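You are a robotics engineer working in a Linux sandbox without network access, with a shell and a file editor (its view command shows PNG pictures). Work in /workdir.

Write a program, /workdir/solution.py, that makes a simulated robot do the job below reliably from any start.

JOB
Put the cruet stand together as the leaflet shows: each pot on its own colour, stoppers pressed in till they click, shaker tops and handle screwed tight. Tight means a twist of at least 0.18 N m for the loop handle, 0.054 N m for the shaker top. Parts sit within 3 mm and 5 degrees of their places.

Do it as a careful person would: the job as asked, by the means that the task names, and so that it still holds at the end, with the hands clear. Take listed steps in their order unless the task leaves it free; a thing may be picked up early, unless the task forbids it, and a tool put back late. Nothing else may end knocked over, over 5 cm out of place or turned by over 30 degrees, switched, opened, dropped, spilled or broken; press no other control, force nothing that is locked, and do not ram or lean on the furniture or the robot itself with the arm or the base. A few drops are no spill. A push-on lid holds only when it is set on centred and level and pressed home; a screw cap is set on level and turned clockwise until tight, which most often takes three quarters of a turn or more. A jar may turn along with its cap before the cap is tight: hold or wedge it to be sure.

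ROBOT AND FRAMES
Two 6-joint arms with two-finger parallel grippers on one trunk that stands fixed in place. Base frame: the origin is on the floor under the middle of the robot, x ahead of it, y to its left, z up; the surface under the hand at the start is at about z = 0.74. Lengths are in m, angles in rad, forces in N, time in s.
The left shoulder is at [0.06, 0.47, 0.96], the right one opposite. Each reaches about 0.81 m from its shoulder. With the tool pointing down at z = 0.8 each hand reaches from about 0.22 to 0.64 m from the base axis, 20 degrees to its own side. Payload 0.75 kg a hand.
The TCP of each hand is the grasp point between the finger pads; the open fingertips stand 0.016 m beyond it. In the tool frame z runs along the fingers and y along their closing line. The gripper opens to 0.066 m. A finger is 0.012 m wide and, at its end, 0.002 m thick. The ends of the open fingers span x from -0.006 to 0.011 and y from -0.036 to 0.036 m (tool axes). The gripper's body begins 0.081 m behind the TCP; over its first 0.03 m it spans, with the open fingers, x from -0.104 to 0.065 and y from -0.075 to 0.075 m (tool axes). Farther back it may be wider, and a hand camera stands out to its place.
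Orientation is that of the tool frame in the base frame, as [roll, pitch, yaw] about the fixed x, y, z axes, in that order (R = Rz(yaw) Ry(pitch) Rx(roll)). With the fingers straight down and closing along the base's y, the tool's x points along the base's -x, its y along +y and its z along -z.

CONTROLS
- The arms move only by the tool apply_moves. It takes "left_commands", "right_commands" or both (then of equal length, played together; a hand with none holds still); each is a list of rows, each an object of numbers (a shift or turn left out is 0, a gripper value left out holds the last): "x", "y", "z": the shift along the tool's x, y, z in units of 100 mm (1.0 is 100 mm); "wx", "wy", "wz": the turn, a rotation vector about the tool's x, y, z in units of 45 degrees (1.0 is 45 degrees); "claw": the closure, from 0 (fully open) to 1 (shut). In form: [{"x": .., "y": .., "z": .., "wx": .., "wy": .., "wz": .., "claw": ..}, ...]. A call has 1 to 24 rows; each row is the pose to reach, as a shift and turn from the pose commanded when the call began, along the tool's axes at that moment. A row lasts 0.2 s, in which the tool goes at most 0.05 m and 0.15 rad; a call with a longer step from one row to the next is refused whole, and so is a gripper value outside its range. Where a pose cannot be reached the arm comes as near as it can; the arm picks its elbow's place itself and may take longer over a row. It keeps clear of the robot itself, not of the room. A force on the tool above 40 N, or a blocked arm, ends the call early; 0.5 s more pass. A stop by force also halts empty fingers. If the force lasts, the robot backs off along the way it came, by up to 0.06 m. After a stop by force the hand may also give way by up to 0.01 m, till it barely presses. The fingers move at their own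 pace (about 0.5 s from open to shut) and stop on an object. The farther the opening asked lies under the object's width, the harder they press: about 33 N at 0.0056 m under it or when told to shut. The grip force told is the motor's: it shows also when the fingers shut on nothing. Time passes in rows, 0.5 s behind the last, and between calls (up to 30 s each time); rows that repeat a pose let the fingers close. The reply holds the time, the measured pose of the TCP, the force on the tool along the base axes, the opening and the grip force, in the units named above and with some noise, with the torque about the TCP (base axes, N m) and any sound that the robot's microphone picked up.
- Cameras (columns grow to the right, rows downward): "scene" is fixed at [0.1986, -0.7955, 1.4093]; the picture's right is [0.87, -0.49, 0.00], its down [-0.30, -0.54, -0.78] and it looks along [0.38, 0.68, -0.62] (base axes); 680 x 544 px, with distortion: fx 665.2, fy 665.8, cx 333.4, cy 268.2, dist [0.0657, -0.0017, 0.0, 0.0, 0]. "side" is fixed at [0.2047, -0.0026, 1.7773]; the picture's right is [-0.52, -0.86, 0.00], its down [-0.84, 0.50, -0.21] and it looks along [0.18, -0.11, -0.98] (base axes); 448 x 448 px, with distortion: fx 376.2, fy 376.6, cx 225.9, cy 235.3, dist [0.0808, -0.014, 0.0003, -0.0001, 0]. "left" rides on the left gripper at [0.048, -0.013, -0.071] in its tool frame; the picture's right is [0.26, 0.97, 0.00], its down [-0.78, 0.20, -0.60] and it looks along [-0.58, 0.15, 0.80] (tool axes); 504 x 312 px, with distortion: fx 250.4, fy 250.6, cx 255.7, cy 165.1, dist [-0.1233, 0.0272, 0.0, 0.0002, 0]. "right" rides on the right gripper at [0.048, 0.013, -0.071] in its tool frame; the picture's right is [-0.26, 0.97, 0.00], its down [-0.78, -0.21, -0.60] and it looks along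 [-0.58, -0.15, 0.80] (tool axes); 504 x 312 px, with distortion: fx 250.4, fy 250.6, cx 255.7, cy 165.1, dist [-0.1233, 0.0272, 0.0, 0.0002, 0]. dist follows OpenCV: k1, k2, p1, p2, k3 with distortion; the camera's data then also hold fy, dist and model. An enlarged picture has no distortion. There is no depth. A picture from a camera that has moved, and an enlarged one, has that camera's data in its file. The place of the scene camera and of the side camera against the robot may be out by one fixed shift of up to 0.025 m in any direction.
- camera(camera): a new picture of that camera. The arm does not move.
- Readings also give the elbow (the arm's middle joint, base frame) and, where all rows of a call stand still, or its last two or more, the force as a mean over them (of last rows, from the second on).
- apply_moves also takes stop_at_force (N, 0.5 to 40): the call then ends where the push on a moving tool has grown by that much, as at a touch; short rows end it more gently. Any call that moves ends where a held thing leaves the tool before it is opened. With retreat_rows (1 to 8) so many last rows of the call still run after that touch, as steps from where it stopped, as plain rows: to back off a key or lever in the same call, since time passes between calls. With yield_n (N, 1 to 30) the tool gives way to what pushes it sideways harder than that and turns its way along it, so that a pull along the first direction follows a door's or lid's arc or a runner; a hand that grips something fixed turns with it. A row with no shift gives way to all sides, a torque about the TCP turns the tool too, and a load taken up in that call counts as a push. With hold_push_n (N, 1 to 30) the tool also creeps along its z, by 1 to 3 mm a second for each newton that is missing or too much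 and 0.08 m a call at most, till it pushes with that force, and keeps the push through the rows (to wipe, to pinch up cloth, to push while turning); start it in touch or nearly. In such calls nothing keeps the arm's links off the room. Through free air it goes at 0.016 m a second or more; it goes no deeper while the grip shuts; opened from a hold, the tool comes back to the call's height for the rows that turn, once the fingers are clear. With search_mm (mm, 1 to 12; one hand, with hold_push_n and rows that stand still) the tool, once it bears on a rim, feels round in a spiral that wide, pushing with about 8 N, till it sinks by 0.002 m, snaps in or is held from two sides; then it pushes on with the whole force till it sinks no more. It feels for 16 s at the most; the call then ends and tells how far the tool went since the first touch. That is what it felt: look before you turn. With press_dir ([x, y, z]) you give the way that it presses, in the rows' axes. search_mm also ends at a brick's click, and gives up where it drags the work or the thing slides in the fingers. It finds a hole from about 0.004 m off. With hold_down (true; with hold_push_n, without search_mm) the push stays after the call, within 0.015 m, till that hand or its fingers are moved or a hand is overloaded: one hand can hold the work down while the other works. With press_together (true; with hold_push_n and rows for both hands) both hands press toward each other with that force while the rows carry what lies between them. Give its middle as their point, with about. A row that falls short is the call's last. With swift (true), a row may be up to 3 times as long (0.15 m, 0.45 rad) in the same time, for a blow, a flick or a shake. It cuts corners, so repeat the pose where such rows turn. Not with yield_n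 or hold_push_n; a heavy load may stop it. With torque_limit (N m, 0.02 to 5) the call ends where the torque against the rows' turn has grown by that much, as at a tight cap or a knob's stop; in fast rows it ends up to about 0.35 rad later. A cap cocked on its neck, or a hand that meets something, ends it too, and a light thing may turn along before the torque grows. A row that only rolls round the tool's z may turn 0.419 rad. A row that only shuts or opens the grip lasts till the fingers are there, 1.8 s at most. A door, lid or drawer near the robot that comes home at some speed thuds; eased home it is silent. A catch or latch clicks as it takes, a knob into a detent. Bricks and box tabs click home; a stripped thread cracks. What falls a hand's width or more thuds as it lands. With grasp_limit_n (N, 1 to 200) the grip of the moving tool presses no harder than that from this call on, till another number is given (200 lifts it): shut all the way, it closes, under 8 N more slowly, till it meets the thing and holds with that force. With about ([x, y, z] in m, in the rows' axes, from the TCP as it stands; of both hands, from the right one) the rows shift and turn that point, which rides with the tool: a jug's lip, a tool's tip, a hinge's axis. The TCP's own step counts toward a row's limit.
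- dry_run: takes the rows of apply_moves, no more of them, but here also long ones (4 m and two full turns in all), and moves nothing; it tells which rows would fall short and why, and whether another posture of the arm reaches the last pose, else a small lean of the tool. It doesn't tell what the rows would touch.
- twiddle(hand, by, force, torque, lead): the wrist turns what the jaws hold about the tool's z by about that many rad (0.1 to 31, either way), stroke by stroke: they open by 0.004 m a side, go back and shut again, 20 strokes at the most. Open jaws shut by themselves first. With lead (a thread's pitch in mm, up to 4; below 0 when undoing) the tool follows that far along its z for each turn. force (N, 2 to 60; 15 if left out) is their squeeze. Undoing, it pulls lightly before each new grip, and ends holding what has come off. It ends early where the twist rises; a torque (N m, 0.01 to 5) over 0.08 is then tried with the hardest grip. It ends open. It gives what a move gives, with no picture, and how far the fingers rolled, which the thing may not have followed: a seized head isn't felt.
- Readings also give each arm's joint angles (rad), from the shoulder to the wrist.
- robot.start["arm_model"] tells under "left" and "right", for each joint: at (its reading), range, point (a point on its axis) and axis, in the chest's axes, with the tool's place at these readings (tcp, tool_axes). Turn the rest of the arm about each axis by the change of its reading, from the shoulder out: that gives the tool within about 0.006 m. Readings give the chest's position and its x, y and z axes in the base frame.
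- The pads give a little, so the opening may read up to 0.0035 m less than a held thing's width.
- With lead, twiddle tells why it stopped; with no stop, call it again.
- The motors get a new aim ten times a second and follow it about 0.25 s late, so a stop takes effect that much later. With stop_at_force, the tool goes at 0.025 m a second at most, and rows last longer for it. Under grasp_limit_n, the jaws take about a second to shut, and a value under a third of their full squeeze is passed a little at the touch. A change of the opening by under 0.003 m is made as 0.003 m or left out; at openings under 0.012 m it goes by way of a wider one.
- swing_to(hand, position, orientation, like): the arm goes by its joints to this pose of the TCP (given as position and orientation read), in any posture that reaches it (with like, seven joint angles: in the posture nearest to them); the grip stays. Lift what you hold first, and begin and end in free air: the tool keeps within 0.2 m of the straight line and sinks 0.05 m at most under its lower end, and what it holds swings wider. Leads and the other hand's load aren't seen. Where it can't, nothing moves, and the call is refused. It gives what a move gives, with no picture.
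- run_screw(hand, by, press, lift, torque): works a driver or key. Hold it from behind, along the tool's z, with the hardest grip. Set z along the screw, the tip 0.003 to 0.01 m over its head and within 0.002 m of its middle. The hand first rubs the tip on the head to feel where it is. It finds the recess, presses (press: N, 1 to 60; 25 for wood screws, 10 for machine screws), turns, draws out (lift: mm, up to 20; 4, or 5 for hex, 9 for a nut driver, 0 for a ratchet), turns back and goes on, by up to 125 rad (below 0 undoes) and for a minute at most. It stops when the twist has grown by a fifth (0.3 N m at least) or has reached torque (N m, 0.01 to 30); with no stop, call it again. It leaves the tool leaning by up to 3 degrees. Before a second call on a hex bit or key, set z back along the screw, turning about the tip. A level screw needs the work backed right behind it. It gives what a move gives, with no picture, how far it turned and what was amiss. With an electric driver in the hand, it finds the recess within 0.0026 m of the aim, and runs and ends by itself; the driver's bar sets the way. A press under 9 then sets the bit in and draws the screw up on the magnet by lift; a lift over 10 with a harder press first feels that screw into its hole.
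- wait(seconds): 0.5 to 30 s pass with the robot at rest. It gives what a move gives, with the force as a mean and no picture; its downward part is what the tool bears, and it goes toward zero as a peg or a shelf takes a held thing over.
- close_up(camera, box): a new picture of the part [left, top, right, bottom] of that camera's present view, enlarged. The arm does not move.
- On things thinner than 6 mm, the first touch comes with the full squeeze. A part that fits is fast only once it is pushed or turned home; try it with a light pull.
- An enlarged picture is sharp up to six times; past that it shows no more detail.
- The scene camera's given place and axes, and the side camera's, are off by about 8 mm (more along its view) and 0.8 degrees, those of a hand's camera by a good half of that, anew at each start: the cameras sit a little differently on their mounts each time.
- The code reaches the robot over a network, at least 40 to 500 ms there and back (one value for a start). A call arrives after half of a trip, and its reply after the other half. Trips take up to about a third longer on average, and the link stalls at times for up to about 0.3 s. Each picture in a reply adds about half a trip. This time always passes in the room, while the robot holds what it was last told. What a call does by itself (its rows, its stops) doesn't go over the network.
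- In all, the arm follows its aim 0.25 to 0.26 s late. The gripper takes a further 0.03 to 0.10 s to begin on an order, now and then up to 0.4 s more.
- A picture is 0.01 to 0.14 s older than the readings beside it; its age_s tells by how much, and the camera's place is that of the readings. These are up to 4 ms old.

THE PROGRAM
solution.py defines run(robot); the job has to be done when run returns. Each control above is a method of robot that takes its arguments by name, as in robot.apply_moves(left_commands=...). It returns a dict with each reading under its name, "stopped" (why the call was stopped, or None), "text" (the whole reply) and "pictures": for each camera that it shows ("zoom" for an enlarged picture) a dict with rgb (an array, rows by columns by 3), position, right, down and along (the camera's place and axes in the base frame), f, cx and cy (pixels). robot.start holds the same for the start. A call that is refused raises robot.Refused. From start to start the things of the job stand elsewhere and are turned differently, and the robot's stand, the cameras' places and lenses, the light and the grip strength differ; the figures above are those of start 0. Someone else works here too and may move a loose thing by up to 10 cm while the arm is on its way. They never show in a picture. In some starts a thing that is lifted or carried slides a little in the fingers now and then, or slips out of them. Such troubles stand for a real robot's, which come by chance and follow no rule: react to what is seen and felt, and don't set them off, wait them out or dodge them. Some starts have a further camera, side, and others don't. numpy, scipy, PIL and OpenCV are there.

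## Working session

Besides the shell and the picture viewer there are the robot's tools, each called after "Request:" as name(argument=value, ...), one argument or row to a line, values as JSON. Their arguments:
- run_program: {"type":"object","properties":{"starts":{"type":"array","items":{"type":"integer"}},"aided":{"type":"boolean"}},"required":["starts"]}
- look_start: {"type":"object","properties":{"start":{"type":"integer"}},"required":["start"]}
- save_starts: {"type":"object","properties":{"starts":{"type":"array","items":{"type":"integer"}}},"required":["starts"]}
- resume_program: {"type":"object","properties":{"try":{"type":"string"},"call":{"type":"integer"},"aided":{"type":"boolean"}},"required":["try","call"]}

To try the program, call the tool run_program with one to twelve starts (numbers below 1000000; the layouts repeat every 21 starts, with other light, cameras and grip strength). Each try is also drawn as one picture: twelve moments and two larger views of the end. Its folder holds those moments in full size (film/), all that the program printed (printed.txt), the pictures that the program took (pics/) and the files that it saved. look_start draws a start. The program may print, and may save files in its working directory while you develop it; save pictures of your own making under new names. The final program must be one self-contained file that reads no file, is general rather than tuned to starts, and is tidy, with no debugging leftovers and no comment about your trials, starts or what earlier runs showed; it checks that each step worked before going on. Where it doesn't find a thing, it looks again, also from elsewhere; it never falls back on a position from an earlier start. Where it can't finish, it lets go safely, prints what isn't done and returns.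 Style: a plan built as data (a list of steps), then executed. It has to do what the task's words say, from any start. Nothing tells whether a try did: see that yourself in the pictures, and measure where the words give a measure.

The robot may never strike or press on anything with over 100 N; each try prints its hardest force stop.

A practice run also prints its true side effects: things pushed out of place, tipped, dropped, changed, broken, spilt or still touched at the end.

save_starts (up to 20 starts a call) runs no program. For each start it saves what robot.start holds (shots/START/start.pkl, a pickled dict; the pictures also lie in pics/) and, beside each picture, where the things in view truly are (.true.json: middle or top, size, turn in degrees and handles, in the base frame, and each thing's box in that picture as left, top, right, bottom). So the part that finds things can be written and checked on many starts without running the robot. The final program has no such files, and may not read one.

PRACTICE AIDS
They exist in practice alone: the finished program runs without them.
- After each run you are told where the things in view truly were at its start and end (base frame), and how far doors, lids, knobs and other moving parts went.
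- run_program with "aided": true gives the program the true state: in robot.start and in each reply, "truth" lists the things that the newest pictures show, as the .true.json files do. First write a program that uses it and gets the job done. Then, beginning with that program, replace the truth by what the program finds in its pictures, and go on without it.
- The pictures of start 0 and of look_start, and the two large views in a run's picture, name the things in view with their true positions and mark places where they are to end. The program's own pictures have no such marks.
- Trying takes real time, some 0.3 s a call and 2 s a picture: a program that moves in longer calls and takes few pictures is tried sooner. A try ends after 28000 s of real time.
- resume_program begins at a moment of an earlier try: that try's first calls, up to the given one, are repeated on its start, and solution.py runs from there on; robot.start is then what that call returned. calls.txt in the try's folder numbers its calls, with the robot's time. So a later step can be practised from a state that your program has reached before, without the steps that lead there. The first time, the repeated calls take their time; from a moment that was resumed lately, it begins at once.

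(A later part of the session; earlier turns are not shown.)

```bash
cd /workdir; cat src/d_view.py
```

```text
from c_shape import *


# -------------------------------------------------------------------- vision

class View:
    """A hand camera's picture, with the joint readings and finger gap it was taken at."""

    def __init__(self, picture, arm, reading=None):
        self.arm, self.gap = arm, arm.gap + 1.5 * MM * bool(arm.load)
        self.rgb = picture['rgb']
        self.number = getattr(arm.robot, 'n', 0)  # dev
        self.size = np.array(self.rgb.shape[1::-1])
        self.focal = np.array([picture['f'], picture.get('fy', picture['f'])])
        self.centre = np.array([picture['cx'], picture['cy']])
        self.bend = np.array(picture.get('dist', (0, 0))[:2])
        told = camera_frame(picture) @ np.linalg.inv(arm.told_mount)
        self.reading = refine(SHOULDER[arm.side], arm.reading, told) if reading is None else reading
        self.refresh()

    def refresh(self):
        self.tool = self.arm.place(self.reading + self.arm.offset)
        self.frame = self.tool @ self.arm.mount
        self.eye = self.frame[:3, 3]
        self.veil = self.finger_depths()
        return self

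    def finger_depths(self):
        """For each 4 x 4 block of pixels, how far off the finger is that shows there; infinite where none does."""
        pixels = np.dstack(np.meshgrid(*(np.arange(2, n + 3, 4) for n in self.size)))
        flat = straight = (pixels - self.centre) / self.focal
        for _ in range(4):
            r2 = (straight ** 2).sum(-1, keepdims=True)
            straight = flat / (1 + self.bend[0] * r2 + self.bend[1] * r2 ** 2)
        mount, depths = self.arm.mount, np.full(flat.shape[:2], np.inf)
        rays = unit(np.dstack([straight, np.ones(depths.shape)])).reshape(-1, 3) @ mount[:3, :3].T
        for mirror in ((1, 1, 1), (1, -1, 1)):
            for faces in FINGER_FACES:
                ahead = 0.3 * MM - faces @ np.append((mount[:3, 3] - self.arm.pads) * mirror - self.gap / 2 * EY, 1)
                pace = (faces[:, :3] * mirror / ahead[:, None]).astype(np.float32) @ rays.T.astype(np.float32)
                enter, leave = pace[ahead < 0].min(0, initial=9e9), pace[ahead > 0].max(0, initial=0)
                hits = np.where(enter > leave, 1 / np.maximum(enter, 1e-9), np.inf)
                depths = np.minimum(depths, hits.reshape(depths.shape))
        return ndimage.minimum_filter(depths, 3)

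    def project(self, points):
        q = (points - self.eye) @ self.frame[:3, :3]
        flat = q[..., :2] / np.maximum(q[..., 2:], 0.2 * np.abs(q[..., :2]).sum(-1, keepdims=True) + 1e-6)
        r2 = np.minimum((flat ** 2).sum(-1, keepdims=True), 2)
        return flat * (1 + self.bend[0] * r2 + self.bend[1] * r2 ** 2) * self.focal + self.centre

    def pixel(self, point):
        """The length that a pixel spans at this point."""
        return max((point - self.eye) @ self.frame[:3, 2], 0.02) / self.focal[0]

    def clear(self, uv, border=3, depth=np.inf):
        """Which pixels lie in the picture, with no finger nearer than depth."""
        cell = np.clip(uv, 0, self.size - 1).astype(int) // 4
        inside = ((uv >= border) & (uv < self.size - 1 - border)).all(-1)
        return inside & (self.veil[cell[..., 1], cell[..., 0]] >= depth)

    def shows(self, points):
        return self.clear(self.project(points), depth=np.linalg.norm(points - self.eye, axis=-1))

    @functools.lru_cache(40)
    def tones(self, shiny):
        """The picture with colour stressed over brightness; for polished metal, hardly anything but colour."""
        if shiny:
            mix = np.array([(-260, 350, -90), (-50, -50, 100), (3, 3, 3)], np.float32)
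            return cv2.transform(np.log(cv2.GaussianBlur(self.rgb.astype(np.float32), (0, 0), 0.6) + 20), mix)
        return cv2.transform(self.rgb.astype(np.float32), 2 * np.eye(3) - 1.4 / 3)

    def tints(self):
        """A blurred picture of red over green, blue over green, and brightness, as logarithms."""
        soft = np.log(cv2.GaussianBlur(self.rgb.astype(np.float32), (0, 0), self.focal[0] / 160) + 12)
        red, green, blue = cv2.split(soft)
        coarse = green[::4, ::4]
        usual = np.median(coarse[np.isinf(self.veil[:coarse.shape[0], :coarse.shape[1]])])
        return np.dstack([red - green, blue - green, green - usual])

    def merit(self, points):
        """How well the points are seen: best from near by and from above, and not at all behind a finger."""
        rays = points - self.eye
        return self.clear(self.project(points), 5) * (rays[..., 2] / (rays ** 2).sum(-1)) ** 2 * self.focal[0] / 5e3

    def unhidden(self, points, others):
        free = np.ones(len(points), bool)
        for shape, T in others:
            rays, middle = unit(points - self.eye), carry(T, shape.middle[None])[0] - self.eye
            near = np.flatnonzero(free & (middle @ middle - (rays @ middle) ** 2 < shape.radius ** 2))
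            if len(near):
                back = np.linalg.inv(T)
                free[near] = ~shape.hides(carry(back, self.eye[None])[0], carry(back, points[near]))
        return free

    def outline(self, shape, T, others=()):
        points, tangents = shape.outline((self.eye - T[:3, 3]) @ T[:3, :3], T[2, :3])
        free = self.unhidden(carry(T, points), others)
        return points[free], tangents[free]

    def trace(self, T, points, tangents):
        """Pixels and edge normals of an outline."""
        uv = self.project(carry(T, points))
        return uv, unit(self.project(carry(T, points + 0.1 * MM * tangents)) - uv)[:, ::-1] * (1, -1)

    def motion(self, T, points):
        """How the points' pixels move with the six freedoms of T."""
        moved = carry(T @ nudge(np.eye(6) * 1e-5), points)
        return np.moveaxis(self.project(moved) - self.project(carry(T, points)), 0, -1) / 1e-5


def sample(image, uv):
    return cv2.remap(image, uv.astype(np.float32), None, cv2.INTER_LINEAR, borderMode=cv2.BORDER_REPLICATE)


def edge_field(image):
    """Each pixel's edge direction as a doubled angle, of length near 1 on a clear edge."""
    smooth = cv2.GaussianBlur(image.astype(np.float32), (0, 0), 0.8)
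    gx, gy = cv2.Sobel(smooth, -1, 1, 0, scale=1 / 8), cv2.Sobel(smooth, -1, 0, 1, scale=1 / 8)
    xx, yy, xy = (cv2.transform(a * b, np.ones((1, 3))) for a, b in ((gx, gx), (gy, gy), (gx, gy)))
    return np.dstack([xx - yy, 2 * xy]) / (xx + yy + 40)[..., None]


def slide(view, shape, poses, doubt, reach, others=()):
    """Shift each pose's outline over the picture by up to reach; returns (score, pose), best first."""
    nearest, traces = np.linalg.norm(carry(poses[0], shape.skin) - view.eye, axis=1).min(), []
    for T in poses:
        points, tangents = view.outline(shape, T, others)
        use = view.shows(carry(T, points)) if nearest < 0.11 else np.ones(len(points), bool)
        if use.sum() >= 12:
            traces.append((T, points[use].mean(0), len(points), *view.trace(T, points[use], tangents[use])))
    if not traces:
        return []
    pixel = view.pixel(carry(traces[0][0], traces[0][1][None])[0])
    scale = min(1, pixel / max(0.5 * MM, min(shape.radius, nearest / 2) / 60))
    shift, every = int(reach / pixel * scale) + 1, np.vstack([trace[3] for trace in traces])
    low, high = np.clip([every.min(0), every.max(0)], -0.3 * view.size, 1.3 * view.size)
    size = ((high - low) * scale).astype(int) + 2
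    grid = np.dstack(np.meshgrid(*(np.arange(-shift, n + shift) / scale for n in size))) + low
    patch = sample(cv2.GaussianBlur(view.tones(shape.shiny), (0, 0), 0.45 / scale), grid)
    clear = view.clear(grid, depth=nearest).astype(np.float32)
    field = cv2.GaussianBlur(edge_field(patch) * clear[..., None], (0, 0), 0.8)
    found = []
    for T, anchor, whole, uv, normal in traces:
        col, row = np.clip(np.round((uv - low) * scale).astype(int), 0, size - 1).T
        stencil, angle = np.zeros((*size[::-1], 3), np.float32), 2 * heading(normal)
        np.add.at(stencil, (row, col), np.stack([np.cos(angle), np.sin(angle), 1 + 0 * angle], 1))
        shown = cv2.matchTemplate(clear, stencil[..., 2].copy(), cv2.TM_CCORR)
        score = cv2.matchTemplate(field, stencil[..., :2].copy(), cv2.TM_CCORR) / (0.7 * shown + 0.3 * whole)
        _, best, _, where = cv2.minMaxLoc(score)
        point, lever = carry(T, anchor[None]), T[:3, :3] @ np.hstack([np.eye(3), np.cross(np.eye(3), anchor).T])
        J = (view.project(point + 1e-5 * np.eye(3)) - view.project(point)).T / 1e-5
        play = lever @ doubt @ lever.T
        lift = play @ J.T @ np.linalg.inv(J @ play @ J.T + 1e-3 * np.eye(2))
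        want = view.project(point)[0] + (np.array(where) - shift) / scale
        for _ in range(3):
            T = pose(lift @ (want - view.project(carry(T, anchor[None]))[0])) @ T
        found.append((best, T))
    return sorted(found, key=lambda entry: -entry[0])


def nearest_edges(image, uv, normal, reach, blur):
    """Distance along each normal to the most likely edge, and how clear that edge is (0 to 1)."""
    pace = blur / 2
    t = np.arange(-int(reach / pace) - 6, int(reach / pace) + 7) * pace
    tangent = normal[:, ::-1] * (1, -1)
    across = uv[:, None] + normal[:, None] * t[:, None]
    left, middle, right = (sample(image, across + tangent[:, None] * k * blur) for k in (-1.5, 0, 1.5))
    slope = ndimage.gaussian_filter1d((left + middle + right) / 3, 1.6, axis=1, order=1) * 2
    askew = np.linalg.norm(ndimage.gaussian_filter1d(right - left, 1.6, axis=1), axis=2) / 3
    strength = np.linalg.norm(slope, axis=2)
    inner = strength[:, 1:-1]
    peak = (inner > strength[:, :-2]) & (inner >= strength[:, 2:]) & (np.abs(t[1:-1]) <= reach)
    clarity = inner ** 2 / (inner ** 2 + 2 * askew[:, 1:-1] ** 2 + 12)
    merit = peak * clarity * inner ** 0.4 * np.exp(-(t[1:-1] / reach) ** 2)
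    rows, best = np.arange(len(uv)), merit.argmax(1)
    a, b, c = (strength[rows, best + k] for k in range(3))
    offset = t[best + 1] + pace * np.clip(0.5 * (a - c) / np.minimum(a - 2 * b + c, -1e-6), -0.5, 0.5)
    return offset, (peak * clarity)[rows, best]


class Fit:
    """A shape's pose drawn onto the edges of a picture, held near a prior with the given covariance.

    share is the part of the outline that is in view, and support the part of that which lies on clear edges."""

    def __init__(self, view, shape, T, doubt, others=(), prior=None, reach=2.5 * MM):
        prior, image, firmness = T if prior is None else prior, view.tones(shape.shiny), np.linalg.inv(doubt)
        pixel = view.pixel(carry(T, shape.middle[None])[0])
        blur, finest = max(1, 0.22 * MM / pixel), max(2.2, 0.55 * MM / pixel)
        self.view, self.pose, self.support, self.share, self.length = view, T, 0, 0, 0
        self.weight, self.pull = np.zeros((6, 6)), np.zeros(6)
        for turn, span in enumerate(np.geomspace(max(reach / pixel, finest), finest, 6)):
            if turn % 3 == 0:
                points, tangents = view.outline(shape, T)
                free = view.unhidden(carry(T, points), others)
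            uv, normal = view.trace(T, points, tangents)
            use = free & view.shows(carry(T, points))
            if use.sum() < 12:
                return
            offset, clarity = nearest_edges(image, uv[use], normal[use], span, blur)
            J = np.einsum('nij,ni->nj', view.motion(T, points[use]), normal[use])
            noise = (span / 3) ** 2 * max(1, use.sum() / 40)
            change, drift = np.zeros(6), gap_between(prior, T)
            for _ in range(4):
                weight = clarity / (1 + ((offset - J @ change) / (0.45 * span)) ** 2) ** 2 / noise
                normal_matrix, pull = J.T * weight @ J, J.T * weight @ offset
                change = np.linalg.solve(normal_matrix + firmness, pull - firmness @ drift)
            T = T @ nudge(change)
        self.pose, self.weight, self.pull = T, normal_matrix, pull - normal_matrix @ change
        self.share, self.length = use.mean(), use.sum()
        self.support = np.mean(clarity * np.exp(-((offset - J @ change) / (0.7 * finest)) ** 2))
        self.detail = points[use], uv[use], normal[use], offset - J @ change, weight * noise, J  # dev


def triangulate(views, shape, T, doubt, others, reaches=(4 * MM, 2 * MM)):
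    """The pose that suits several pictures at once, and how well their edges support it."""
    prior = T
    for reach in reaches:
        firmness = np.linalg.inv(doubt)
        pull = firmness @ gap_between(T, prior)
        for fit in [Fit(view, shape, T, doubt, others, prior, reach) for view in views]:
            soften = np.linalg.inv(np.eye(6) + fit.weight * np.repeat([0.6 * MM, 0.4 * DEG], 3) ** 2)
            firmness = firmness + soften @ fit.weight
            pull = pull + soften @ (fit.weight @ gap_between(T, fit.pose) + fit.pull)
        T = T @ nudge(np.linalg.solve(firmness, pull))
    play = np.diag(np.repeat([0.5 * MM, 0.3 * DEG], 3) ** 2)
    checks = [Fit(view, shape, T, play, others, reach=MM) for view in views]
    shown = sum(fit.share for fit in checks)
    return T, sum(fit.support * fit.share for fit in checks) / (shown + 0.2)


# Red over green, blue over green, and brightness against the table, as logarithms.
TINTS = {'green': (-0.32, -0.36, -0.25), 'brown': (0.31, -0.22, -0.6), 'red': (0.8, -0.1, -0.75),
         'yellow': (0.2, -0.78, -0.15), 'blue': (-0.13, 0.44, -0.9), 'white': (0.02, -0.05, 0.1),
         'black': (0.01, -0.05, -0.9), 'metal': (0.01, -0.06, 0), 'wood': (0.28, -0.42, -0.1)}


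def tinted(views, points, colour):
    """How well the pictures agree (0 to 1) that these points lie in something of this colour."""
    usual = np.array(TINTS[colour])
    firmness = np.linalg.inv(np.diag([0.07, 0.08, 0.3]) ** 2 + np.outer(usual, usual) * 0.3 ** 2)
    total, weight = 0, 0.02
    for view in views:
        off = sample(view.tints, view.project(points).reshape(1, -1, 2)).reshape(points.shape) - usual
        merit = view.merit(points)
        total, weight = total + merit * np.exp(-(off @ firmness * off).sum(-1) / 8), weight + merit
    return total / weight


class Atlas:
    """Pictures laid together onto level planes, where the edges that truly lie at that height add up."""

    def __init__(self, views, cell=2 * MM):
        self.views, self.cell, self.layers = views, cell, {}
        coarse = [np.arange(low, high, 8 * cell) for low, high in ((0.17, 0.84), (-0.66, 0.72))]
        self.grid = np.stack(np.meshgrid(*coarse, TABLE, indexing='ij'), -1)[:, :, 0]
        self.corner = self.grid[0, 0] - (3.5 * cell, 3.5 * cell, 0)

    def layer(self, height):
        if height not in self.layers:
            total = np.zeros((8 * self.grid.shape[0], 8 * self.grid.shape[1], 3), np.float32)
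            for view in self.views:
                points = self.grid + height * EZ
                merit = view.merit(points).astype(np.float32)
                if merit.max() > 0.03:
                    part = ndimage.find_objects(ndimage.binary_dilation(merit > 0.03).astype(int))[0]
                    uv, merit = (cv2.resize(a[part], None, fx=8, fy=8) for a in (view.project(points), merit))
                    blur = 0.4 * self.cell / view.pixel(points[part].mean((0, 1)))
                    field = edge_field(sample(cv2.GaussianBlur(view.tones(False), (0, 0), blur), uv))
                    weight = (merit * view.clear(uv, 4))[..., None]
                    total[tuple(slice(8 * s.start, 8 * s.stop) for s in part)] += np.dstack([field * weight, weight])
            self.layers[height] = cv2.GaussianBlur(total[..., :2] / (total[..., 2:] + 0.15), (0, 0), 0.7)
        return self.layers[height]

    def peaks(self, shape, poses, count):
        """Shift each pose over the table; returns the best scores and poses, one for each place."""
        size, best, which = int(shape.radius / self.cell) + 2, -1, 0
        for index, T in enumerate(poses):
            points, tangents = shape.outline((10 * EZ - T[:3, 3]) @ T[:3, :3], T[2, :3])
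            points, angle = carry(T, points), -2 * heading(tangents @ T[:3, :3].T)
            cells, score = np.round(points[:, :2] / self.cell).astype(int) + size, 0
            steps = np.round(4 * np.log(points[:, 2].clip(6 * MM) + 0.012))
            for step in np.unique(steps):
                own, stencil = steps == step, np.zeros((2 * size + 1, 2 * size + 1, 2), np.float32)
                np.add.at(stencil, tuple(cells[own].T), np.stack([np.cos(angle[own]), np.sin(angle[own])], 1))
                if own.mean() > 0.08:
                    field = self.layer(round(points[own, 2].mean() / 0.004) * 0.004)
                    field = cv2.copyMakeBorder(field, *[size] * 4, cv2.BORDER_CONSTANT)
                    score = score + cv2.matchTemplate(field, stencil, cv2.TM_CCORR) / len(points)
            best, which = np.maximum(best, score), np.where(score > best, index, which)
        cells = np.argwhere(best == cv2.dilate(best, np.ones((9, 9))))
        cells = cells[np.argsort(-best[tuple(cells.T)])[:count]]
        shifts = self.corner + np.pad(cells * self.cell, ((0, 0), (0, 1)))
        return best[tuple(cells.T)], pose(shifts) @ np.array(poses)[which[tuple(cells.T)]]


# --------------------------------------------------------------- calibration

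class Spot:
    """Where a thing lies, for as long as it is not moved."""

    def __init__(self, T, spread):
        self.pose, self.prior, self.spread = T, T, np.array(spread, float)


class Rig:
    """Joint offsets, camera mounts and all spots, solved together from every fit so far."""

    def __init__(self, arms):
        self.arms, self.sights, self.misfit = arms, [], None
        # Errors that turn the hand leave the TCP nearly in place, so some of them go together.
        ties = np.eye(15)
        ties[0, 3], ties[6, [1, 2, 4]], ties[7, 3], ties[8, [1, 2]] = 0.315, (-0.18, -0.35, -0.2), 0.04, -0.26
        spread = np.r_[np.array([0.15, 0.3, 0.4, 3.5, 2.5, 3.5]) * DEG, np.array([1.3, 1.7, 1.4, 4, 4, 7]) * MM,
                       [0.35 * DEG] * 3]
        self.prior = np.kron(np.eye(2), ties.T / spread ** 2 @ ties)

    def add(self, spot, fit):
        view = fit.view
        floor = np.repeat([0.15 * MM + 0.0006 * np.linalg.norm(fit.pose[:3, 3] - view.eye), 0.15 * DEG], 3)
        soften = np.linalg.inv(np.eye(6) + fit.weight * floor ** 2)
        weight = soften @ fit.weight
        shift = np.linalg.solve(fit.weight + np.diag(np.repeat([0.02, 0.3], 3) ** -2.), fit.pull)
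        self.sights.append((spot, view.arm.side, view.reading, np.linalg.inv(view.frame) @ fit.pose, weight, shift))

    def solve(self, rounds=2):
        spots = list({id(sight[0]): sight[0] for sight in self.sights}.values())
        index = np.array([spots.index(sight[0]) for sight in self.sights])
        sides, readings, seen, weights, shifts = (np.array([sight[k] for sight in self.sights]) for k in range(1, 6))
        poses, priors = np.array([s.pose for s in spots]), np.array([s.prior for s in spots])
        firmness = np.array([s.spread for s in spots]) ** -2.
        for _ in range(rounds):
            J, miss = np.zeros((len(index), 6, 30)), np.zeros((len(index), 6))
            for k, arm in enumerate(self.arms):
                own = np.flatnonzero(sides == arm.side)
                if len(own):
                    tool, axes, points = forward(arm.shoulder, readings[own] + arm.offset)
                    camera, T = tool @ arm.mount, poses[index[own]]
                    lens = np.swapaxes(camera[:, :3, :3], 1, 2)
                    turn = np.concatenate([axes, 0 * lens, 0 * lens, lens], 1)
                    pivot = np.concatenate([points, np.repeat(camera[:, None, :3, 3], 9, 1)], 1)
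                    move = np.cross(turn, T[:, None, :3, 3] - pivot)
                    move[:, 6:9], move[:, 9:12] = np.eye(3), lens
                    twist = np.concatenate([move @ T[:, :3, :3], turn @ T[:, :3, :3]], 2)
                    J[own, :, 15 * k:15 * k + 15] = -np.swapaxes(twist, 1, 2)
                    miss[own] = gap_between(camera @ seen[own], T) - shifts[own]
            errors, drift = np.concatenate([arm.errors for arm in self.arms]), gap_between(priors, poses)
            trust = np.ones(len(index))
            for _ in range(5):
                W = weights * trust[:, None, None]
                WJ, Wm = W @ J, np.einsum('nij,nj->ni', W, miss)
                own, link, pull = firmness[:, :, None] * np.eye(6), np.zeros((len(spots), 6, 30)), firmness * drift
                for total, terms in ((own, W), (link, WJ), (pull, Wm)):
                    np.add.at(total, index, terms)
                own = np.linalg.inv(own)
                through = (own @ link).reshape(-1, 30)
                normal = J.reshape(-1, 30).T @ WJ.reshape(-1, 30) + self.prior - link.reshape(-1, 30).T @ through
                slope = J.reshape(-1, 30).T @ Wm.ravel() + self.prior @ errors - through.T @ pull.ravel()
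                change = -np.linalg.solve(normal, slope)
                moves = -np.einsum('nij,nj->ni', own, pull + link @ change)
                left = miss + J @ change + moves[index]
                self.misfit = np.einsum('ni,nij,nj->n', left, weights, left)
                trust = 1 / (1 + self.misfit / 10)
            poses = poses @ nudge(moves)
            for arm, part in zip(self.arms, change.reshape(2, -1)):
                arm.errors += part
        for spot, T in zip(spots, poses):
            spot.pose = T
```

```bash
cd /workdir; cat src/g_hands.py
```

```text
from f_scout import *

# ------------------------------------------------------------------ handling

# Height at which each kind is gripped and its width there, in mm.
GRIP = {'base': (35, 8), 'collar': (20, 20), 'gallery': (16.5, 21), 'cruet': (100, 22), 'stopper': (25.5, 20),
        'shaker': (47.5, 36), 'top': (9.5, 36), 'crock': (47.5, 36), 'liner': (50, 36), 'lid': (20.5, 14),
        'handle': (80, 13)}
# Height, width, roll and tilts of further grips, good enough to get a thing out of a tight or a far spot.
ACROSS, REACHING = [tilt for tilt in range(-130, 131, 10) if abs(tilt) >= 50], (-70, -60, -50, 50, 60, 70)
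ENDWISE = {kind: [(length / 2, length, roll, [90]) for roll in (90, -90)]
           for kind, length in dict(collar=30, stopper=35, crock=52, liner=51, top=20, lid=27).items()}
MAKESHIFTS = {'base': [], 'gallery': [(*GRIP['gallery'], 0, REACHING)], 'top': [(*GRIP['top'], 0, ACROSS)],
              'collar': [(25, 20, 0, REACHING), (12, 20, 0, ACROSS)],
              'cruet': [(*GRIP['cruet'], 0, REACHING), (60, 42, 0, ACROSS), (25, 42, 0, ACROSS)],
              'stopper': [(*GRIP['stopper'], 0, ACROSS), (13, 21, 0, ACROSS)],
              'shaker': [(57, 28.6, 0, REACHING), (35, 36, 0, ACROSS), (12, 36, 0, ACROSS)],
              'crock': [(*GRIP['crock'], 0, REACHING), (30, 36, 0, ACROSS), (10, 36, 0, ACROSS)],
              'liner': [(*GRIP['liner'], 0, REACHING), (28, 28.2, 0, ACROSS), (10, 28.2, 0, ACROSS)],
              'lid': [(*GRIP['lid'], 0, REACHING), (7.6, 36.2, 0, range(-170, 181, 10))],
              'handle': [(*GRIP['handle'], 0, ACROSS), (55, 15, 0, ACROSS), (LOOP_HEIGHT, 50, 0, ACROSS)]}
# Sideways offsets at which a part is offered to its place, in rounds of four with a fresh look before each.
PROBES = np.vstack([[(0, 0, 0)] + [around(i, radius) for i in range(first, 6, 2)]
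                    for radius in (2.2, 3.5) for first in (0, 1)]) * MM
FINGERTIPS = 0.016
# Where a thing passes from one hand to the other.
MEETING = (0.36, 0, 1.03)
# The support from which a fit is taken without trying others.
GOOD = 0.72
Grasp = collections.namedtuple('Grasp', 'arm tool point width')


def grip_point(thing):
    return GRIP[thing.kind][0] * MM * EZ


def seen(thing, support):
    """Whether a fit can be believed; the outline of a small thing more easily finds some edges by chance."""
    return support > (0.3 if thing.shape.radius > 0.06 else 0.42)


class Grasps:
    """The tool poses in which a kind can be gripped, in its own frame, by way and by azimuth round its axis."""

    def __init__(self, kind):
        ways = [(*GRIP[kind], 0, tilt, depth, True) for tilt in range(-170, 181, 10) for depth in (7, 3.5)]
        ways += [(*grip, tilt, depth, False) for *grip, tilts in MAKESHIFTS[kind] + ENDWISE.get(kind, [])
                 for tilt in tilts for depth in (5, 0.5)]
        heights, widths, rolls, tilts, depths, final = (np.array(column) for column in zip(*ways))
        self.points, self.widths = heights[:, None] * MM * EZ, widths * MM
        self.tools = (tool_pose(self.points[:, None], AZIMUTHS, tilts[:, None] * DEG, rolls[:, None] * DEG)
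                      @ pose((-1.2 * MM, 0, -FINGERTIPS) + depths[:, None, None] * MM * EZ))
        self.usable = np.array([room(carry(tools, hand_skin(width + 2 * MM)[0]), 0, SHAPES[kind].solids, 2 * MM)
                                for tools, width in zip(self.tools, self.widths)]) > -0.5 * MM
        # Grips that are shallow, slanted, or leave the camera looking along the table, are less exact.
        grazing = np.clip((np.abs(tilts + 35) - 40) / 25, 0, 1.7)
        self.awkward = ((7 - depths) / 4 + (tilts / 70) ** 2 + grazing ** 2 + ~final)[:, None]
        # With the camera underneath, it cannot see the place that the part is to go to.
        self.unfit = np.where(final, (tilts > 35) * (25 if kind == 'handle' else 6), np.inf)[:, None]


GRASPS = {kind: Grasps(kind) for kind in GRIP}


def skew(tools):
    """What it costs that the fingers do not shut on a level line; infinite where they are far off it or point up."""
    slope = np.abs(tools[..., 2, 1])
    return np.where((tools[..., 2, 2] < 0.05) & (slope < 0.62), (slope > 0.2) * (5 + 10 * slope ** 2), np.inf)


def cheapest(cost):
    return np.unravel_index(cost.argmin(), cost.shape)


def apart(A, B, shape):
    """How far any part of the shape moves between two poses."""
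    return np.linalg.norm(carry(A, shape.core) - carry(B, shape.core), axis=-1).max()


def settled(T, shape):
    """T, or the pose at rest on the table if that is as good as the same."""
    flat = level(T, shape)
    return flat if apart(flat, T, shape) < 2.5 * MM else T


def pillar(place, radius):
    return rod((*(1000 * place[:2]), 0), (*(1000 * place[:2]), 1000), 1000 * radius)


def toward(T, other, distance):
    return pose(distance * unit((other - T)[:3, 3])) @ T


class Hands(Scout):
    """Picking things up and putting them down."""

    def handling(self, thing, T, opening, rise=0.03, without=()):
        """What it costs each arm to have its fingers round the thing at T, by way and azimuth."""
        grasps = GRASPS[thing.kind]
        tools, space = T @ grasps.tools, self.space(thing, *without)
        cost = np.full((2,) + grasps.usable.shape, np.inf)
        for width in set(grasps.widths):
            usable = grasps.usable & np.isfinite(skew(tools)) & (grasps.widths == width)[:, None]
            for k, arm in enumerate(self.arms):
                cost[k][usable] = burden(arm, tools[usable], width + opening, space, rise)
        return cost + skew(tools)

    def choose(self, thing, cost):
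        grasps, (side, way, azimuth) = GRASPS[thing.kind], cheapest(cost)
        thing.stuck = np.isinf(cost.min())
        if thing.stuck:
            raise Trouble('no hand can take the %s and move it as it has to be moved' % thing.name)
        return Grasp(self.arms[side], grasps.tools[way, azimuth], grasps.points[way], grasps.widths[way])

    def stops(self, thing, near, keep_out=()):
        """For each way that the thing can rest, poses on free parts of the table, the nearest ones first."""
        rests = sorted(thing.shape.rests(), key=lambda rest: abs(lean(rest) - lean(thing.pose)))
        if thing.kind == 'lid' and lean(thing.pose) > 1.3:
            # Let go on its rim at one of these angles, the lid falls back upright.
            rests += [thing.shape.leaning(angle * DEG) for angle in (40, 60)]
        for rest in [rest for rest in rests if lies(rest) or thing.kind not in LYING]:
            x, y, _ = np.abs(carry(rest, thing.shape.points)).T
            radius = y.max() if lies(rest) else np.hypot(x, y).max()
            turns = np.arange(8) * np.pi / 4 if lies(rest) else np.array([heading(thing.pose[:3, 0])])
            places, chosen = self.table(radius), []
            frames = pose(places[:, None], turns[:, None] * EZ)
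            posts = carry(frames, block(np.linspace(-1e3, 1e3, 4) * (x.max() - radius), (0,), (5, 25)))
            free = room(posts, radius, np.vstack([self.solids(thing), *keep_out]), radius + 0.05)
            free[outside(self.field, posts).max(-1) > -radius] = 0
            cost = np.where(free.max(1) > 0.012, np.linalg.norm(places - near, axis=1) - 3 * free.max(1), np.inf)
            while len(chosen) < 8 and np.isfinite(cost).any():
                chosen.append(cost.argmin())
                cost[np.linalg.norm(places - places[chosen[-1]], axis=1) < 0.055] = np.inf
            yield frames[chosen][free[chosen] > 0.012] @ rest

    def plan(self, thing, goal, keep_out=()):
        """The first leg of the cheapest way to the goal: its grasp, and the stop on the table, if any.

        With no goal, the thing only has to get out of the way."""
        grasps = GRASPS[thing.kind]

        def leg(picks, puts, keyed=False):
            return picks + (puts if keyed else puts.min(2, keepdims=True)) + grasps.awkward

        start = self.handling(thing, thing.pose, 0.008)
        if goal is None:
            end, best, near = np.zeros(start.shape), start + np.inf, thing.middle
        else:
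            end = self.handling(thing, goal, 0.006, thing.entry + 0.02) + grasps.unfit
            near = (0.38, 0.3 * goal[1, 3], TABLE)
            best = np.minimum(leg(start, end) + 1.5 * (thing.kind == 'gallery'), leg(start, end, True))
        log('plan', thing.name, 'direct %.1f' % best.min(), 'pick %.1f put %.1f' % (start.min(), end.min()))
        stop = None
        if best.min() > 6.5 and np.isfinite(start).any() and np.isfinite(end).any():
            for stops in self.stops(thing, near, keep_out):
                for T in stops:
                    there = self.handling(thing, T, 0.012)
                    onward = min(leg(there, end).min(), 20 + 5 * lean(T))
                    cost = leg(start, there, thing.kind == 'handle') + 3.5 + onward
                    if cost.min() < best.min():
                        best, stop = cost, T
                if best.min() < 15:
                    break
            log('  staged %.1f' % best.min(), stop is not None and stop[:3, 3])
        return self.choose(thing, best), stop

    def match(self, view, thing, poses, doubt, reach):
        """The thing's best fit in a picture, within reach of one of these poses; the first one is the likeliest."""
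        others, fits = self.others(view.arm, thing), []
        for shape in guises(thing):
            for T in [poses[0]] + [T for _, T in slide(view, shape, poses, doubt, reach, others)[:4 + len(poses) // 4]]:
                rough = Fit(view, shape, T, doubt, others, reach=2.5 * MM)
                fits.append(Fit(view, shape, rough.pose, doubt, others, T, MM))
                fits[-1].shape = shape  # dev
        fullest = max(fit.share for fit in fits) + 0.01
        return max(fits, key=lambda fit: fit.support * (fit.share / fullest) ** 0.5)

    def measure(self, arm, thing, shifts, turns, farthest=0.018):
        """Fit a thing in a close picture, looking farther afield if it is not just where it should be."""
        view, middle, T = self.photo(arm, thing.skin, 0.01), pose(thing.middle), thing.pose
        doubt = leeway(T, middle, shifts, turns)
        fit = self.match(view, thing, [T], doubt, min(6 * MM, farthest))
        if fit.support < GOOD:
            yaws = np.zeros(1) if thing.shape.round and not lies(T) else np.arange(-18, 19, 3) * DEG
            far = self.match(view, thing, [T, *(middle @ spin(EZ, yaws) @ np.linalg.inv(middle) @ T)], doubt, farthest)
            log('    far %.2f after %.2f' % (far.support, fit.support))
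            if far.support > fit.support + 0.08:
                fit = far
        fit.pose, fit.support = self.vetted([view], thing, fit.pose, fit.support)
        self.note(view, thing, fit.pose, fit.shape, prior=T, how='measure', sup=fit.support, share=fit.share, args=(shifts, turns))  # dev
        log('measure', thing.name, 'sup %.2f share %.2f' % (fit.support, fit.share), 'P' * fit.shape.shiny, (carry(fit.pose, thing.shape.middle[None])[0] - thing.middle) * 1e3, gap_between(thing.pose, fit.pose)[3:] / DEG)
        return fit

    def review(self, arm, point, *skip):
        """Make sure that the loose things in sight round this point are still where they were."""
        view = self.wide(arm)
        seen = []  # dev
        for thing in self.standing(*skip):
            if not thing.fitted and np.linalg.norm(thing.middle - point) < 0.13 + thing.shape.radius:
                doubt = leeway(thing.pose, pose(thing.middle), (3, 3, 1), (1, 1, 3))
                if view.clear(view.project(thing.skin)).mean() > 0.6:
                    fit = self.match(view, thing, [thing.pose], doubt, 5 * MM)
                    seen.append('%s %.2f/%.1f' % (thing.name, fit.support, fit.share))  # dev
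                    if fit.share > 0.6 and fit.support < 0.17:
                        self.note(view, thing, fit.pose, fit.shape); log('review', *seen)  # dev
                        raise Lost(thing)
        log('review', *seen)

    def backed_off(self, arm, tool):
        """The tool drawn back along its fingers, or more steeply where something stands behind it."""
        ways = np.array([length * unit(steep * EZ - tool[:3, 2]) for steep, length in
                         ((0, 0.06), (0, 0.042), (0.5, 0.06), (0.5, 0.042), (0, 0.025), (2, 0.06), (9, 0.03))])
        tools = pose(ways[:, None] * np.array([0.2, 0.4, 0.7, 1])[:, None]) @ tool
        skin, keep = hand_skin(arm.gap)
        clearance = room(carry(tools, skin), keep, self.solids()).min(1)
        clearance -= 0.1 * (room(carry(tools[:, -1], skin), keep, ROBOT) < 0)
        clearance -= 0.1 * (ease(arm.solve(tools[:, -1])) < -0.03)
        return tools[(clearance >= min(-MM, clearance.max())).argmax(), -1]

    def take(self, thing, grasp):
        """Look at the thing from close by and shut the fingers on it; returns whether that grasp was still open."""
        def opening():
            gaps = grasp.width + np.array([16, 12, 8]) * MM
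            costs = np.array([burden(arm, (thing.pose @ grasp.tool)[None], gap, self.space(thing))[0] for gap in gaps])
            return gaps[(costs + (0, 0.5, 1.2)).argmin()] if np.isfinite(costs).any() else None

        arm, lying, expected = grasp.arm, lies(thing.pose), thing.pose
        self.attempt = expected @ grasp.tool
        self.make_way(arm)
        arm.jaws(opening() or grasp.width + 0.008)
        self.go(arm, arm.solve(self.backed_off(arm, self.attempt)))
        fit = self.measure(arm, thing, (3, 3, 1 if lying else 0.7), (2, 2, 6) if lying else (0.3, 0.3, 2))
        if not seen(thing, fit.support):
            raise Lost(thing)
        thing.pose = settled(fit.pose, thing.shape)
        self.review(arm, thing.middle, thing)
        gap, tool = opening(), thing.pose @ grasp.tool @ pose(-arm.pads)
        if gap is None or apart(expected, thing.pose, thing.shape) > 0.012:
            log('  grasp closed')
            return False
        if abs(gap - arm.gap) > 3 * MM:
            arm.jaws(gap)
        near = toward(tool, self.backed_off(arm, tool), 0.016)
        arm.line(near)
        miss = arm.settle(near, 0.01 * EZ, 2 * MM, 2)
        if np.linalg.norm(miss) < 7 * MM:
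            arm.line(tool, step=0.01)
            miss = (tool - arm.tool)[:3, 3]
        if np.linalg.norm(miss) < 8 * MM:
            miss = arm.settle(tool, 0.01 * EZ, 1.2 * MM, 2)
        if np.linalg.norm(miss * (1, 1, 0.75)) > 4 * MM:
            log('miss', miss * 1e3, arm.force)
            arm.line(self.backed_off(arm, arm.tool))
            raise Trouble('the fingers do not get round the %s' % thing.name)
        arm.jaws(0)
        hold = np.linalg.inv(arm.tool) @ thing.pose
        point = carry(hold, grasp.point[None])[0]
        log('take', thing.name, arm.side, 'miss', miss * 1e3, 'gap %.1f of %.0f' % (arm.gap * 1e3, gap * 1e3), 'at', point * 1e3, 'tilt %.0f' % (180 - lean(grasp.tool) / DEG), 'q', (arm.q / DEG).round(), arm.force)
        if not -4.5 * MM < arm.gap - grasp.width < 2 * MM:
            arm.jaws(gap)
            arm.line(self.backed_off(arm, arm.tool))
            raise Lost(thing)
        # The pads centre the thing between them and lay its axis along their faces, or square to them.
        axis = hold[:3, 2]
        laid = unit(axis * ((1, 0, 1) if abs(axis[1]) < 0.7 else EY))
        arm.pinch = point * (1, 0, 1) + arm.pads
        arm.hold = pose(arm.pinch, np.cross(axis, laid)) @ pose(-point) @ hold
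        arm.load, arm.grasp, arm.source = thing, grasp, thing.pose
        return True

    def in_hand(self, arm):
        """See how the held thing sits between the fingers; it may have slid or swung."""
        thing = arm.load
        view = self.photo(arm, carry(arm.tool @ arm.hold, thing.shape.skin), 8 * MM)
        T, pinch = view.tool @ arm.hold, view.tool @ pose(arm.pinch)
        doubt = leeway(T, pinch, (1.5, 1.2, 1.5), (0.8, 2, 0.8)) + leeway(T, T, 0, (0, 0, 3))
        fit = self.match(view, thing, [T], doubt, 4 * MM)
        log('in_hand', thing.name, 'sup %.2f share %.2f' % (fit.support, fit.share), (fit.pose - T)[:3, 3] * 1e3, gap_between(T, fit.pose)[3:] / DEG)
        if fit.support < GOOD:
            swings = pinch @ spin(EY, np.arange(-32, 33, 4) * DEG) @ np.linalg.inv(pinch) @ T
            shifts = pose(np.array([0, 4, 8, 12])[:, None, None] * MM * unit(pinch[:3, 3] - view.eye))
            slid = self.match(view, thing, [T, *(shifts @ swings).reshape(-1, 4, 4)], doubt, 0.014)
            log('    slid', 'sup %.2f share %.2f' % (slid.support, slid.share), (slid.pose - T)[:3, 3] * 1e3, gap_between(T, slid.pose)[3:] / DEG)
            if slid.support > fit.support + 0.06:
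                fit = slid
        self.note(view, thing, fit.pose, fit.shape, prior=T, how='in_hand', sup=fit.support, share=fit.share)  # dev
        if seen(thing, fit.support):
            expected, found = (np.linalg.inv(view.frame) @ [T, fit.pose] @ np.linalg.inv(T) @ pinch)[:, :3, 3]
            if fit.support > 0.6:
                arm.biases.append((carry(arm.mount, found[None])[0, 1], arm.bias[1] + expected[2] - found[2]))
            arm.hold = arm.mount @ np.linalg.inv(view.frame) @ self.vetted([view], thing, fit.pose, fit.support)[0]
            log('    bias', arm.side, arm.bias * 1e3)
        thing.pose = view.tool @ arm.hold

    def turned(self, arm, seat, entry=0):
        """The seat, turned about its own axis as suits the way the thing is held; None where no turn does."""
        thing = arm.load
        angles = AZIMUTHS[::18] if thing.kind == 'handle' and lies(seat) else AZIMUTHS
        seats = seat @ spin(EZ, angles)
        tools = raised(seats @ np.linalg.inv(arm.hold), (3 + self.failures) * MM)
        cost = burden(arm, tools, arm.grasp.width + 0.006, self.space(), entry + 0.02, 1)
        cost += np.minimum(skew(tools), 30)
        if thing.kind == 'gallery':
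            cost += 1.5 * (angles > 0) + 0.3 * np.abs(wrap(angles))
        return seats[cost.argmin()] if np.isfinite(cost).any() else None

    def go_over(self, arm, tool):
        qs = arm.solve(raised(tool, np.array([0.05, 0.035, 0.02])))
        self.go(arm, qs[np.append(ease(qs[:-1]) > -0.05, True).argmax()])

    def hover(self, arm, seat, entry=0):
        """Bring the held thing over the seat and look at it; returns the turn with which it is to be set down."""
        for _ in range(3):
            hold, T = arm.hold, self.turned(arm, seat, entry)
            if T is None:
                raise Trouble('the %s cannot be set down the way it is held' % arm.load.name)
            self.attempt = T @ np.linalg.inv(hold)
            self.go_over(arm, raised(self.attempt, entry))
            self.in_hand(arm)
            if apart(hold, arm.hold, arm.load.shape) < 5 * MM:
                break
        return np.linalg.inv(seat) @ T

    def set_down(self, arm, stop):
        thing = arm.load
        stop = stop @ self.hover(arm, stop)
        goal = stop @ np.linalg.inv(arm.hold)
        arm.line(raised(goal, 0.007))
        arm.line(raised(goal, -0.003), step=0.004)
        T = arm.tool @ arm.hold
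        fit = self.let_go(arm, level(T, thing.shape) if thing.kind == 'lid' else raised(T, (stop - T)[2, 3]))
        if not seen(thing, fit.support):
            raise Lost(thing)
        thing.pose = settled(fit.pose, thing.shape)

    def let_go(self, arm, T):
        """Open the fingers on the thing at T, draw back, and fit it where it has stayed."""
        thing, arm.load = arm.load, None
        thing.pose = T
        arm.relax()
        arm.jaws(arm.grasp.width + 0.008)
        back = self.backed_off(arm, arm.tool)
        arm.line(toward(arm.tool, back, 0.012), step=0.006)
        arm.line(back)
        return self.measure(arm, thing, (3, 3, 1.5), (2, 2, 6))

    def fetch(self, thing, goal, keep_out=()):
        """Get the thing into a hand that can bring it to goal, by way of the table if need be."""
        for _ in range(6):
            if thing.kind == 'top' and lean(thing.pose) > 2.5:
                self.turn_over(thing)
                continue
            grasp, stop = self.plan(thing, goal, keep_out)
            if self.take(thing, grasp):
                grasp.arm.lift(0.02, 0.01)
                if stop is not None:
                    self.set_down(grasp.arm, stop)
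                if stop is None or goal is None:
                    return grasp.arm
        raise Trouble('the %s cannot be brought to its place' % thing.name)

    def turn_over(self, thing):
        """Turn a thing that is too low to be rolled over on the table end for end, by passing it from hand to hand."""
        slants = np.pi - lean(thing.pose @ GRASPS[thing.kind].tools)
        grasp = self.choose(thing, self.handling(thing, thing.pose, 0.008) + (slants / 0.3) ** 2)
        if not self.take(thing, grasp):
            return
        giver, taker = sorted(self.arms, key=lambda arm: arm is not grasp.arm)
        places = (pose(MEETING, (np.copysign(np.pi / 2, taker.shoulder[1]), 0, 0)) @ spin(EZ, AZIMUTHS)
                  @ pose(-thing.middle) @ thing.pose)
        crosswise = heading(grasp.tool[:3, 1]) + AZIMUTHS[::18]
        tools = tool_pose(grasp.point, crosswise, np.pi - lean(thing.pose)) @ pose((-1.2 * MM, 0, 7 * MM - FINGERTIPS))
        offers, space = places @ np.linalg.inv(giver.hold), self.space()
        cost = burden(giver, offers, OPEN, space)[:, None] + burden(taker, places[:, None] @ tools, OPEN, space)
        log('turn over', giver.side, '%.1f' % cost.min())
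        if np.isinf(cost.min()):
            raise Trouble('there is no room to turn the %s over' % thing.name)
        place, way = cheapest(cost)
        giver.lift(0.02, 0.01)
        self.go(giver, giver.solve(offers[place]))
        self.in_hand(giver)
        if self.take(thing, grasp._replace(arm=taker, tool=tools[way])):
            giver.load = None
            giver.jaws(grasp.width + 0.012)
            giver.line(giver.tool @ pose(-0.07 * EZ))
        self.put_away(taker if taker.load else giver)

    def make_room(self, thing, keep_out=()):
        """Move neighbours away for as long as they keep every hand from the thing."""
        def cost(*without):
            return self.handling(thing, thing.pose, 0.008, without=without).min()

        for _ in range(3):
            near = [other for other in self.standing(thing) if other.host and not (other.fitted or other.stuck)
                    and np.linalg.norm(other.middle - thing.middle) < 0.13 + other.shape.radius]
            if np.isfinite(cost()) or np.isinf(cost(*near)):
                return
            other = min(near, key=lambda other: (cost(other), np.linalg.norm(other.middle - thing.middle)))
            log('make room for', thing.name, other.name)
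            self.fetch(other, None, [*keep_out, pillar(thing.middle, 0.07)])

    def put_away(self, arm):
        """Set the held thing back where it was taken from, or else on a free part of the table."""
        self.make_way(arm)
        thing = arm.load
        thing.pose = arm.source
        back = [arm.source] if thing.middle[2] < TABLE + thing.shape.middle[2] + 0.01 else []
        stops = back + [stop for stops in self.stops(thing, arm.source[:3, 3]) for stop in stops]
        for lift in (0, 0.008, 0.02):
            for stop in stops:
                if self.turned(arm, raised(stop, lift)) is not None:
                    return self.set_down(arm, raised(stop, lift))
        raise Trouble('there is no place to put the %s down' % thing.name)

    def peephole(self, arm, landmark, points, enough):
        """The least step aside after which neither the held thing nor anything else hides too many of the points."""
        load, others = arm.load.shape, self.others(None, landmark)
        rings = (20, 0), (20, 25), (40, 0), (40, 25), (60, 10), (60, -45)
        steps = np.array([(0, 0, 0)] + [around(i, radius) + up * EZ for i in range(6) for radius, up in rings]) * MM
        tools, merits = pose(steps) @ arm.tool, -4 * np.linalg.norm(steps, axis=1)
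        free = np.isfinite(burden(arm, tools, arm.gap, self.space(), 0))
        free &= room(carry(tools @ arm.hold, load.skin), 0, self.solids()) > 0.01
        for k in np.flatnonzero(free | ~steps.any(1)):
            lens = View(arm.first_picture, arm, arm.solve(tools[k]) - arm.offset)
            shown = lens.shows(points) & lens.unhidden(points, others + [(load, tools[k] @ arm.hold)])
            merits[k] += 0.8 * min(1, shown.mean() / enough)
        log('peephole', steps[merits.argmax()] * 1e3, '%.2f from %.2f' % (merits.max(), merits[0]))
        return steps[merits.argmax()]

    def sight(self, arm, guide):
        """Take a fresh look at what the held thing is to go onto, if this hand's camera can get it in view."""
        stand = self.things['gallery'] if self.things['gallery'].fitted else self.base
        if guide.kind in ('base', 'gallery'):
            landmark, points, enough, farthest = stand, stand.skin, 0.33, 0.018
        else:
            mouth = guide.skin[:, 2] > guide.skin[:, 2].max() - 0.008
            landmark, points, enough, farthest = guide, guide.skin[mouth], 0.8, 0.006
        start, step = arm.q, self.peephole(arm, landmark, points, enough)
        if step.any():
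            self.go(arm, arm.solve(pose(step) @ arm.tool))
        fit = self.measure(arm, landmark, (1.5, 1.5, 0.7), (0.3, 0.3, 2) if landmark is stand else 1, farthest)
        if fit.share > 0.2:
            if fit.support < 0.42 or lean(fit.pose) > 1:
                raise Lost(landmark)
            T = plumb(fit.pose, grip_point(landmark), landmark.pose[2, 3])
            if landmark is stand:
                self.shift_stand(pose((T - self.base.pose)[:3, 3] * (1, 1, 0)) @ self.base.pose)
            landmark.pose = T
        if step.any():
            self.go(arm, start)

    def insert(self, arm):
        """Lower the held thing into its place, feeling for the way in; returns its seat and how far it is above."""
        thing, bite, entered = arm.load, min(arm.load.entry, 0.008), False
        for count, probe in enumerate(PROBES):
            if entered or count % 4 == 0:
                turn = self.hover(arm, thing.seat, thing.entry)
                self.sight(arm, thing.guide)
            aim, foot = pose(probe) @ thing.mouth @ turn @ np.linalg.inv(arm.hold), arm.hold[:3, 3]
            arm.line(raised(aim, 0.012))
            arm.settle(raised(aim, 0.01), foot, 1.5 * MM, 2)
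            arm.lift((aim - arm.tool)[2, 3] + 0.004, 0.004)
            arm.settle(raised(aim, 0.003), foot, 1 * MM, 5)
            aim = raised(arm.tool, (aim - arm.tool)[2, 3])
            log('probe', probe * 1e3, 'from', (arm.tool @ arm.hold - thing.mouth)[:3, 3] * 1e3)
            entered = self.lower(arm, raised(aim, -bite), 0.4 * bite, (3,)) < max(0.6 * bite, 2.2 * MM)
            # A top that has caught its thread would draw the shaker out with it, so it is never lifted again.
            entered |= thing.kind == 'top'
            log('  at', (arm.tool @ arm.hold - thing.mouth)[:3, 3] * 1e3, arm.force)
            if entered:
                shift = (thing.seat - (thing.mouth + arm.tool @ arm.hold) / 2)[:3, 3] * (1, 1, 0)
                left = self.lower(arm, pose(shift) @ raised(aim, -thing.entry), 2.5 * MM, (8, 11, 14))
                log('  down', (arm.tool @ arm.hold - thing.seat)[:3, 3] * 1e3, arm.force)
                if left < 0.008 or thing.kind == 'top':
                    return thing.seat @ turn, left
            arm.relax()
            arm.line(raised(aim, 0.006), step=0.008)
        raise Lost(thing.guide)

    def lower(self, arm, goal, within, pushes):
        """Go down to goal, never aiming far below the tool, and push it home; returns how far it stays above."""
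        left = (arm.tool - goal)[2, 3]
        while left > 0.012:
            stopped = arm.line(raised(goal, left - 0.011), step=0.008, pressed=True)
            before, left = left, (arm.tool - goal)[2, 3]
            if stopped or before - left < 2.5 * MM:
                return left
        arm.line(raised(goal, -1.5 * MM), step=0.004, pressed=True)
        for newtons in pushes:
            if within < (arm.tool - goal)[2, 3] < 0.009:
                arm.press(goal, newtons)
                log('    push', newtons, (arm.tool - goal)[:3, 3] * 1e3, arm.force)
        return (arm.tool - goal)[2, 3]
```

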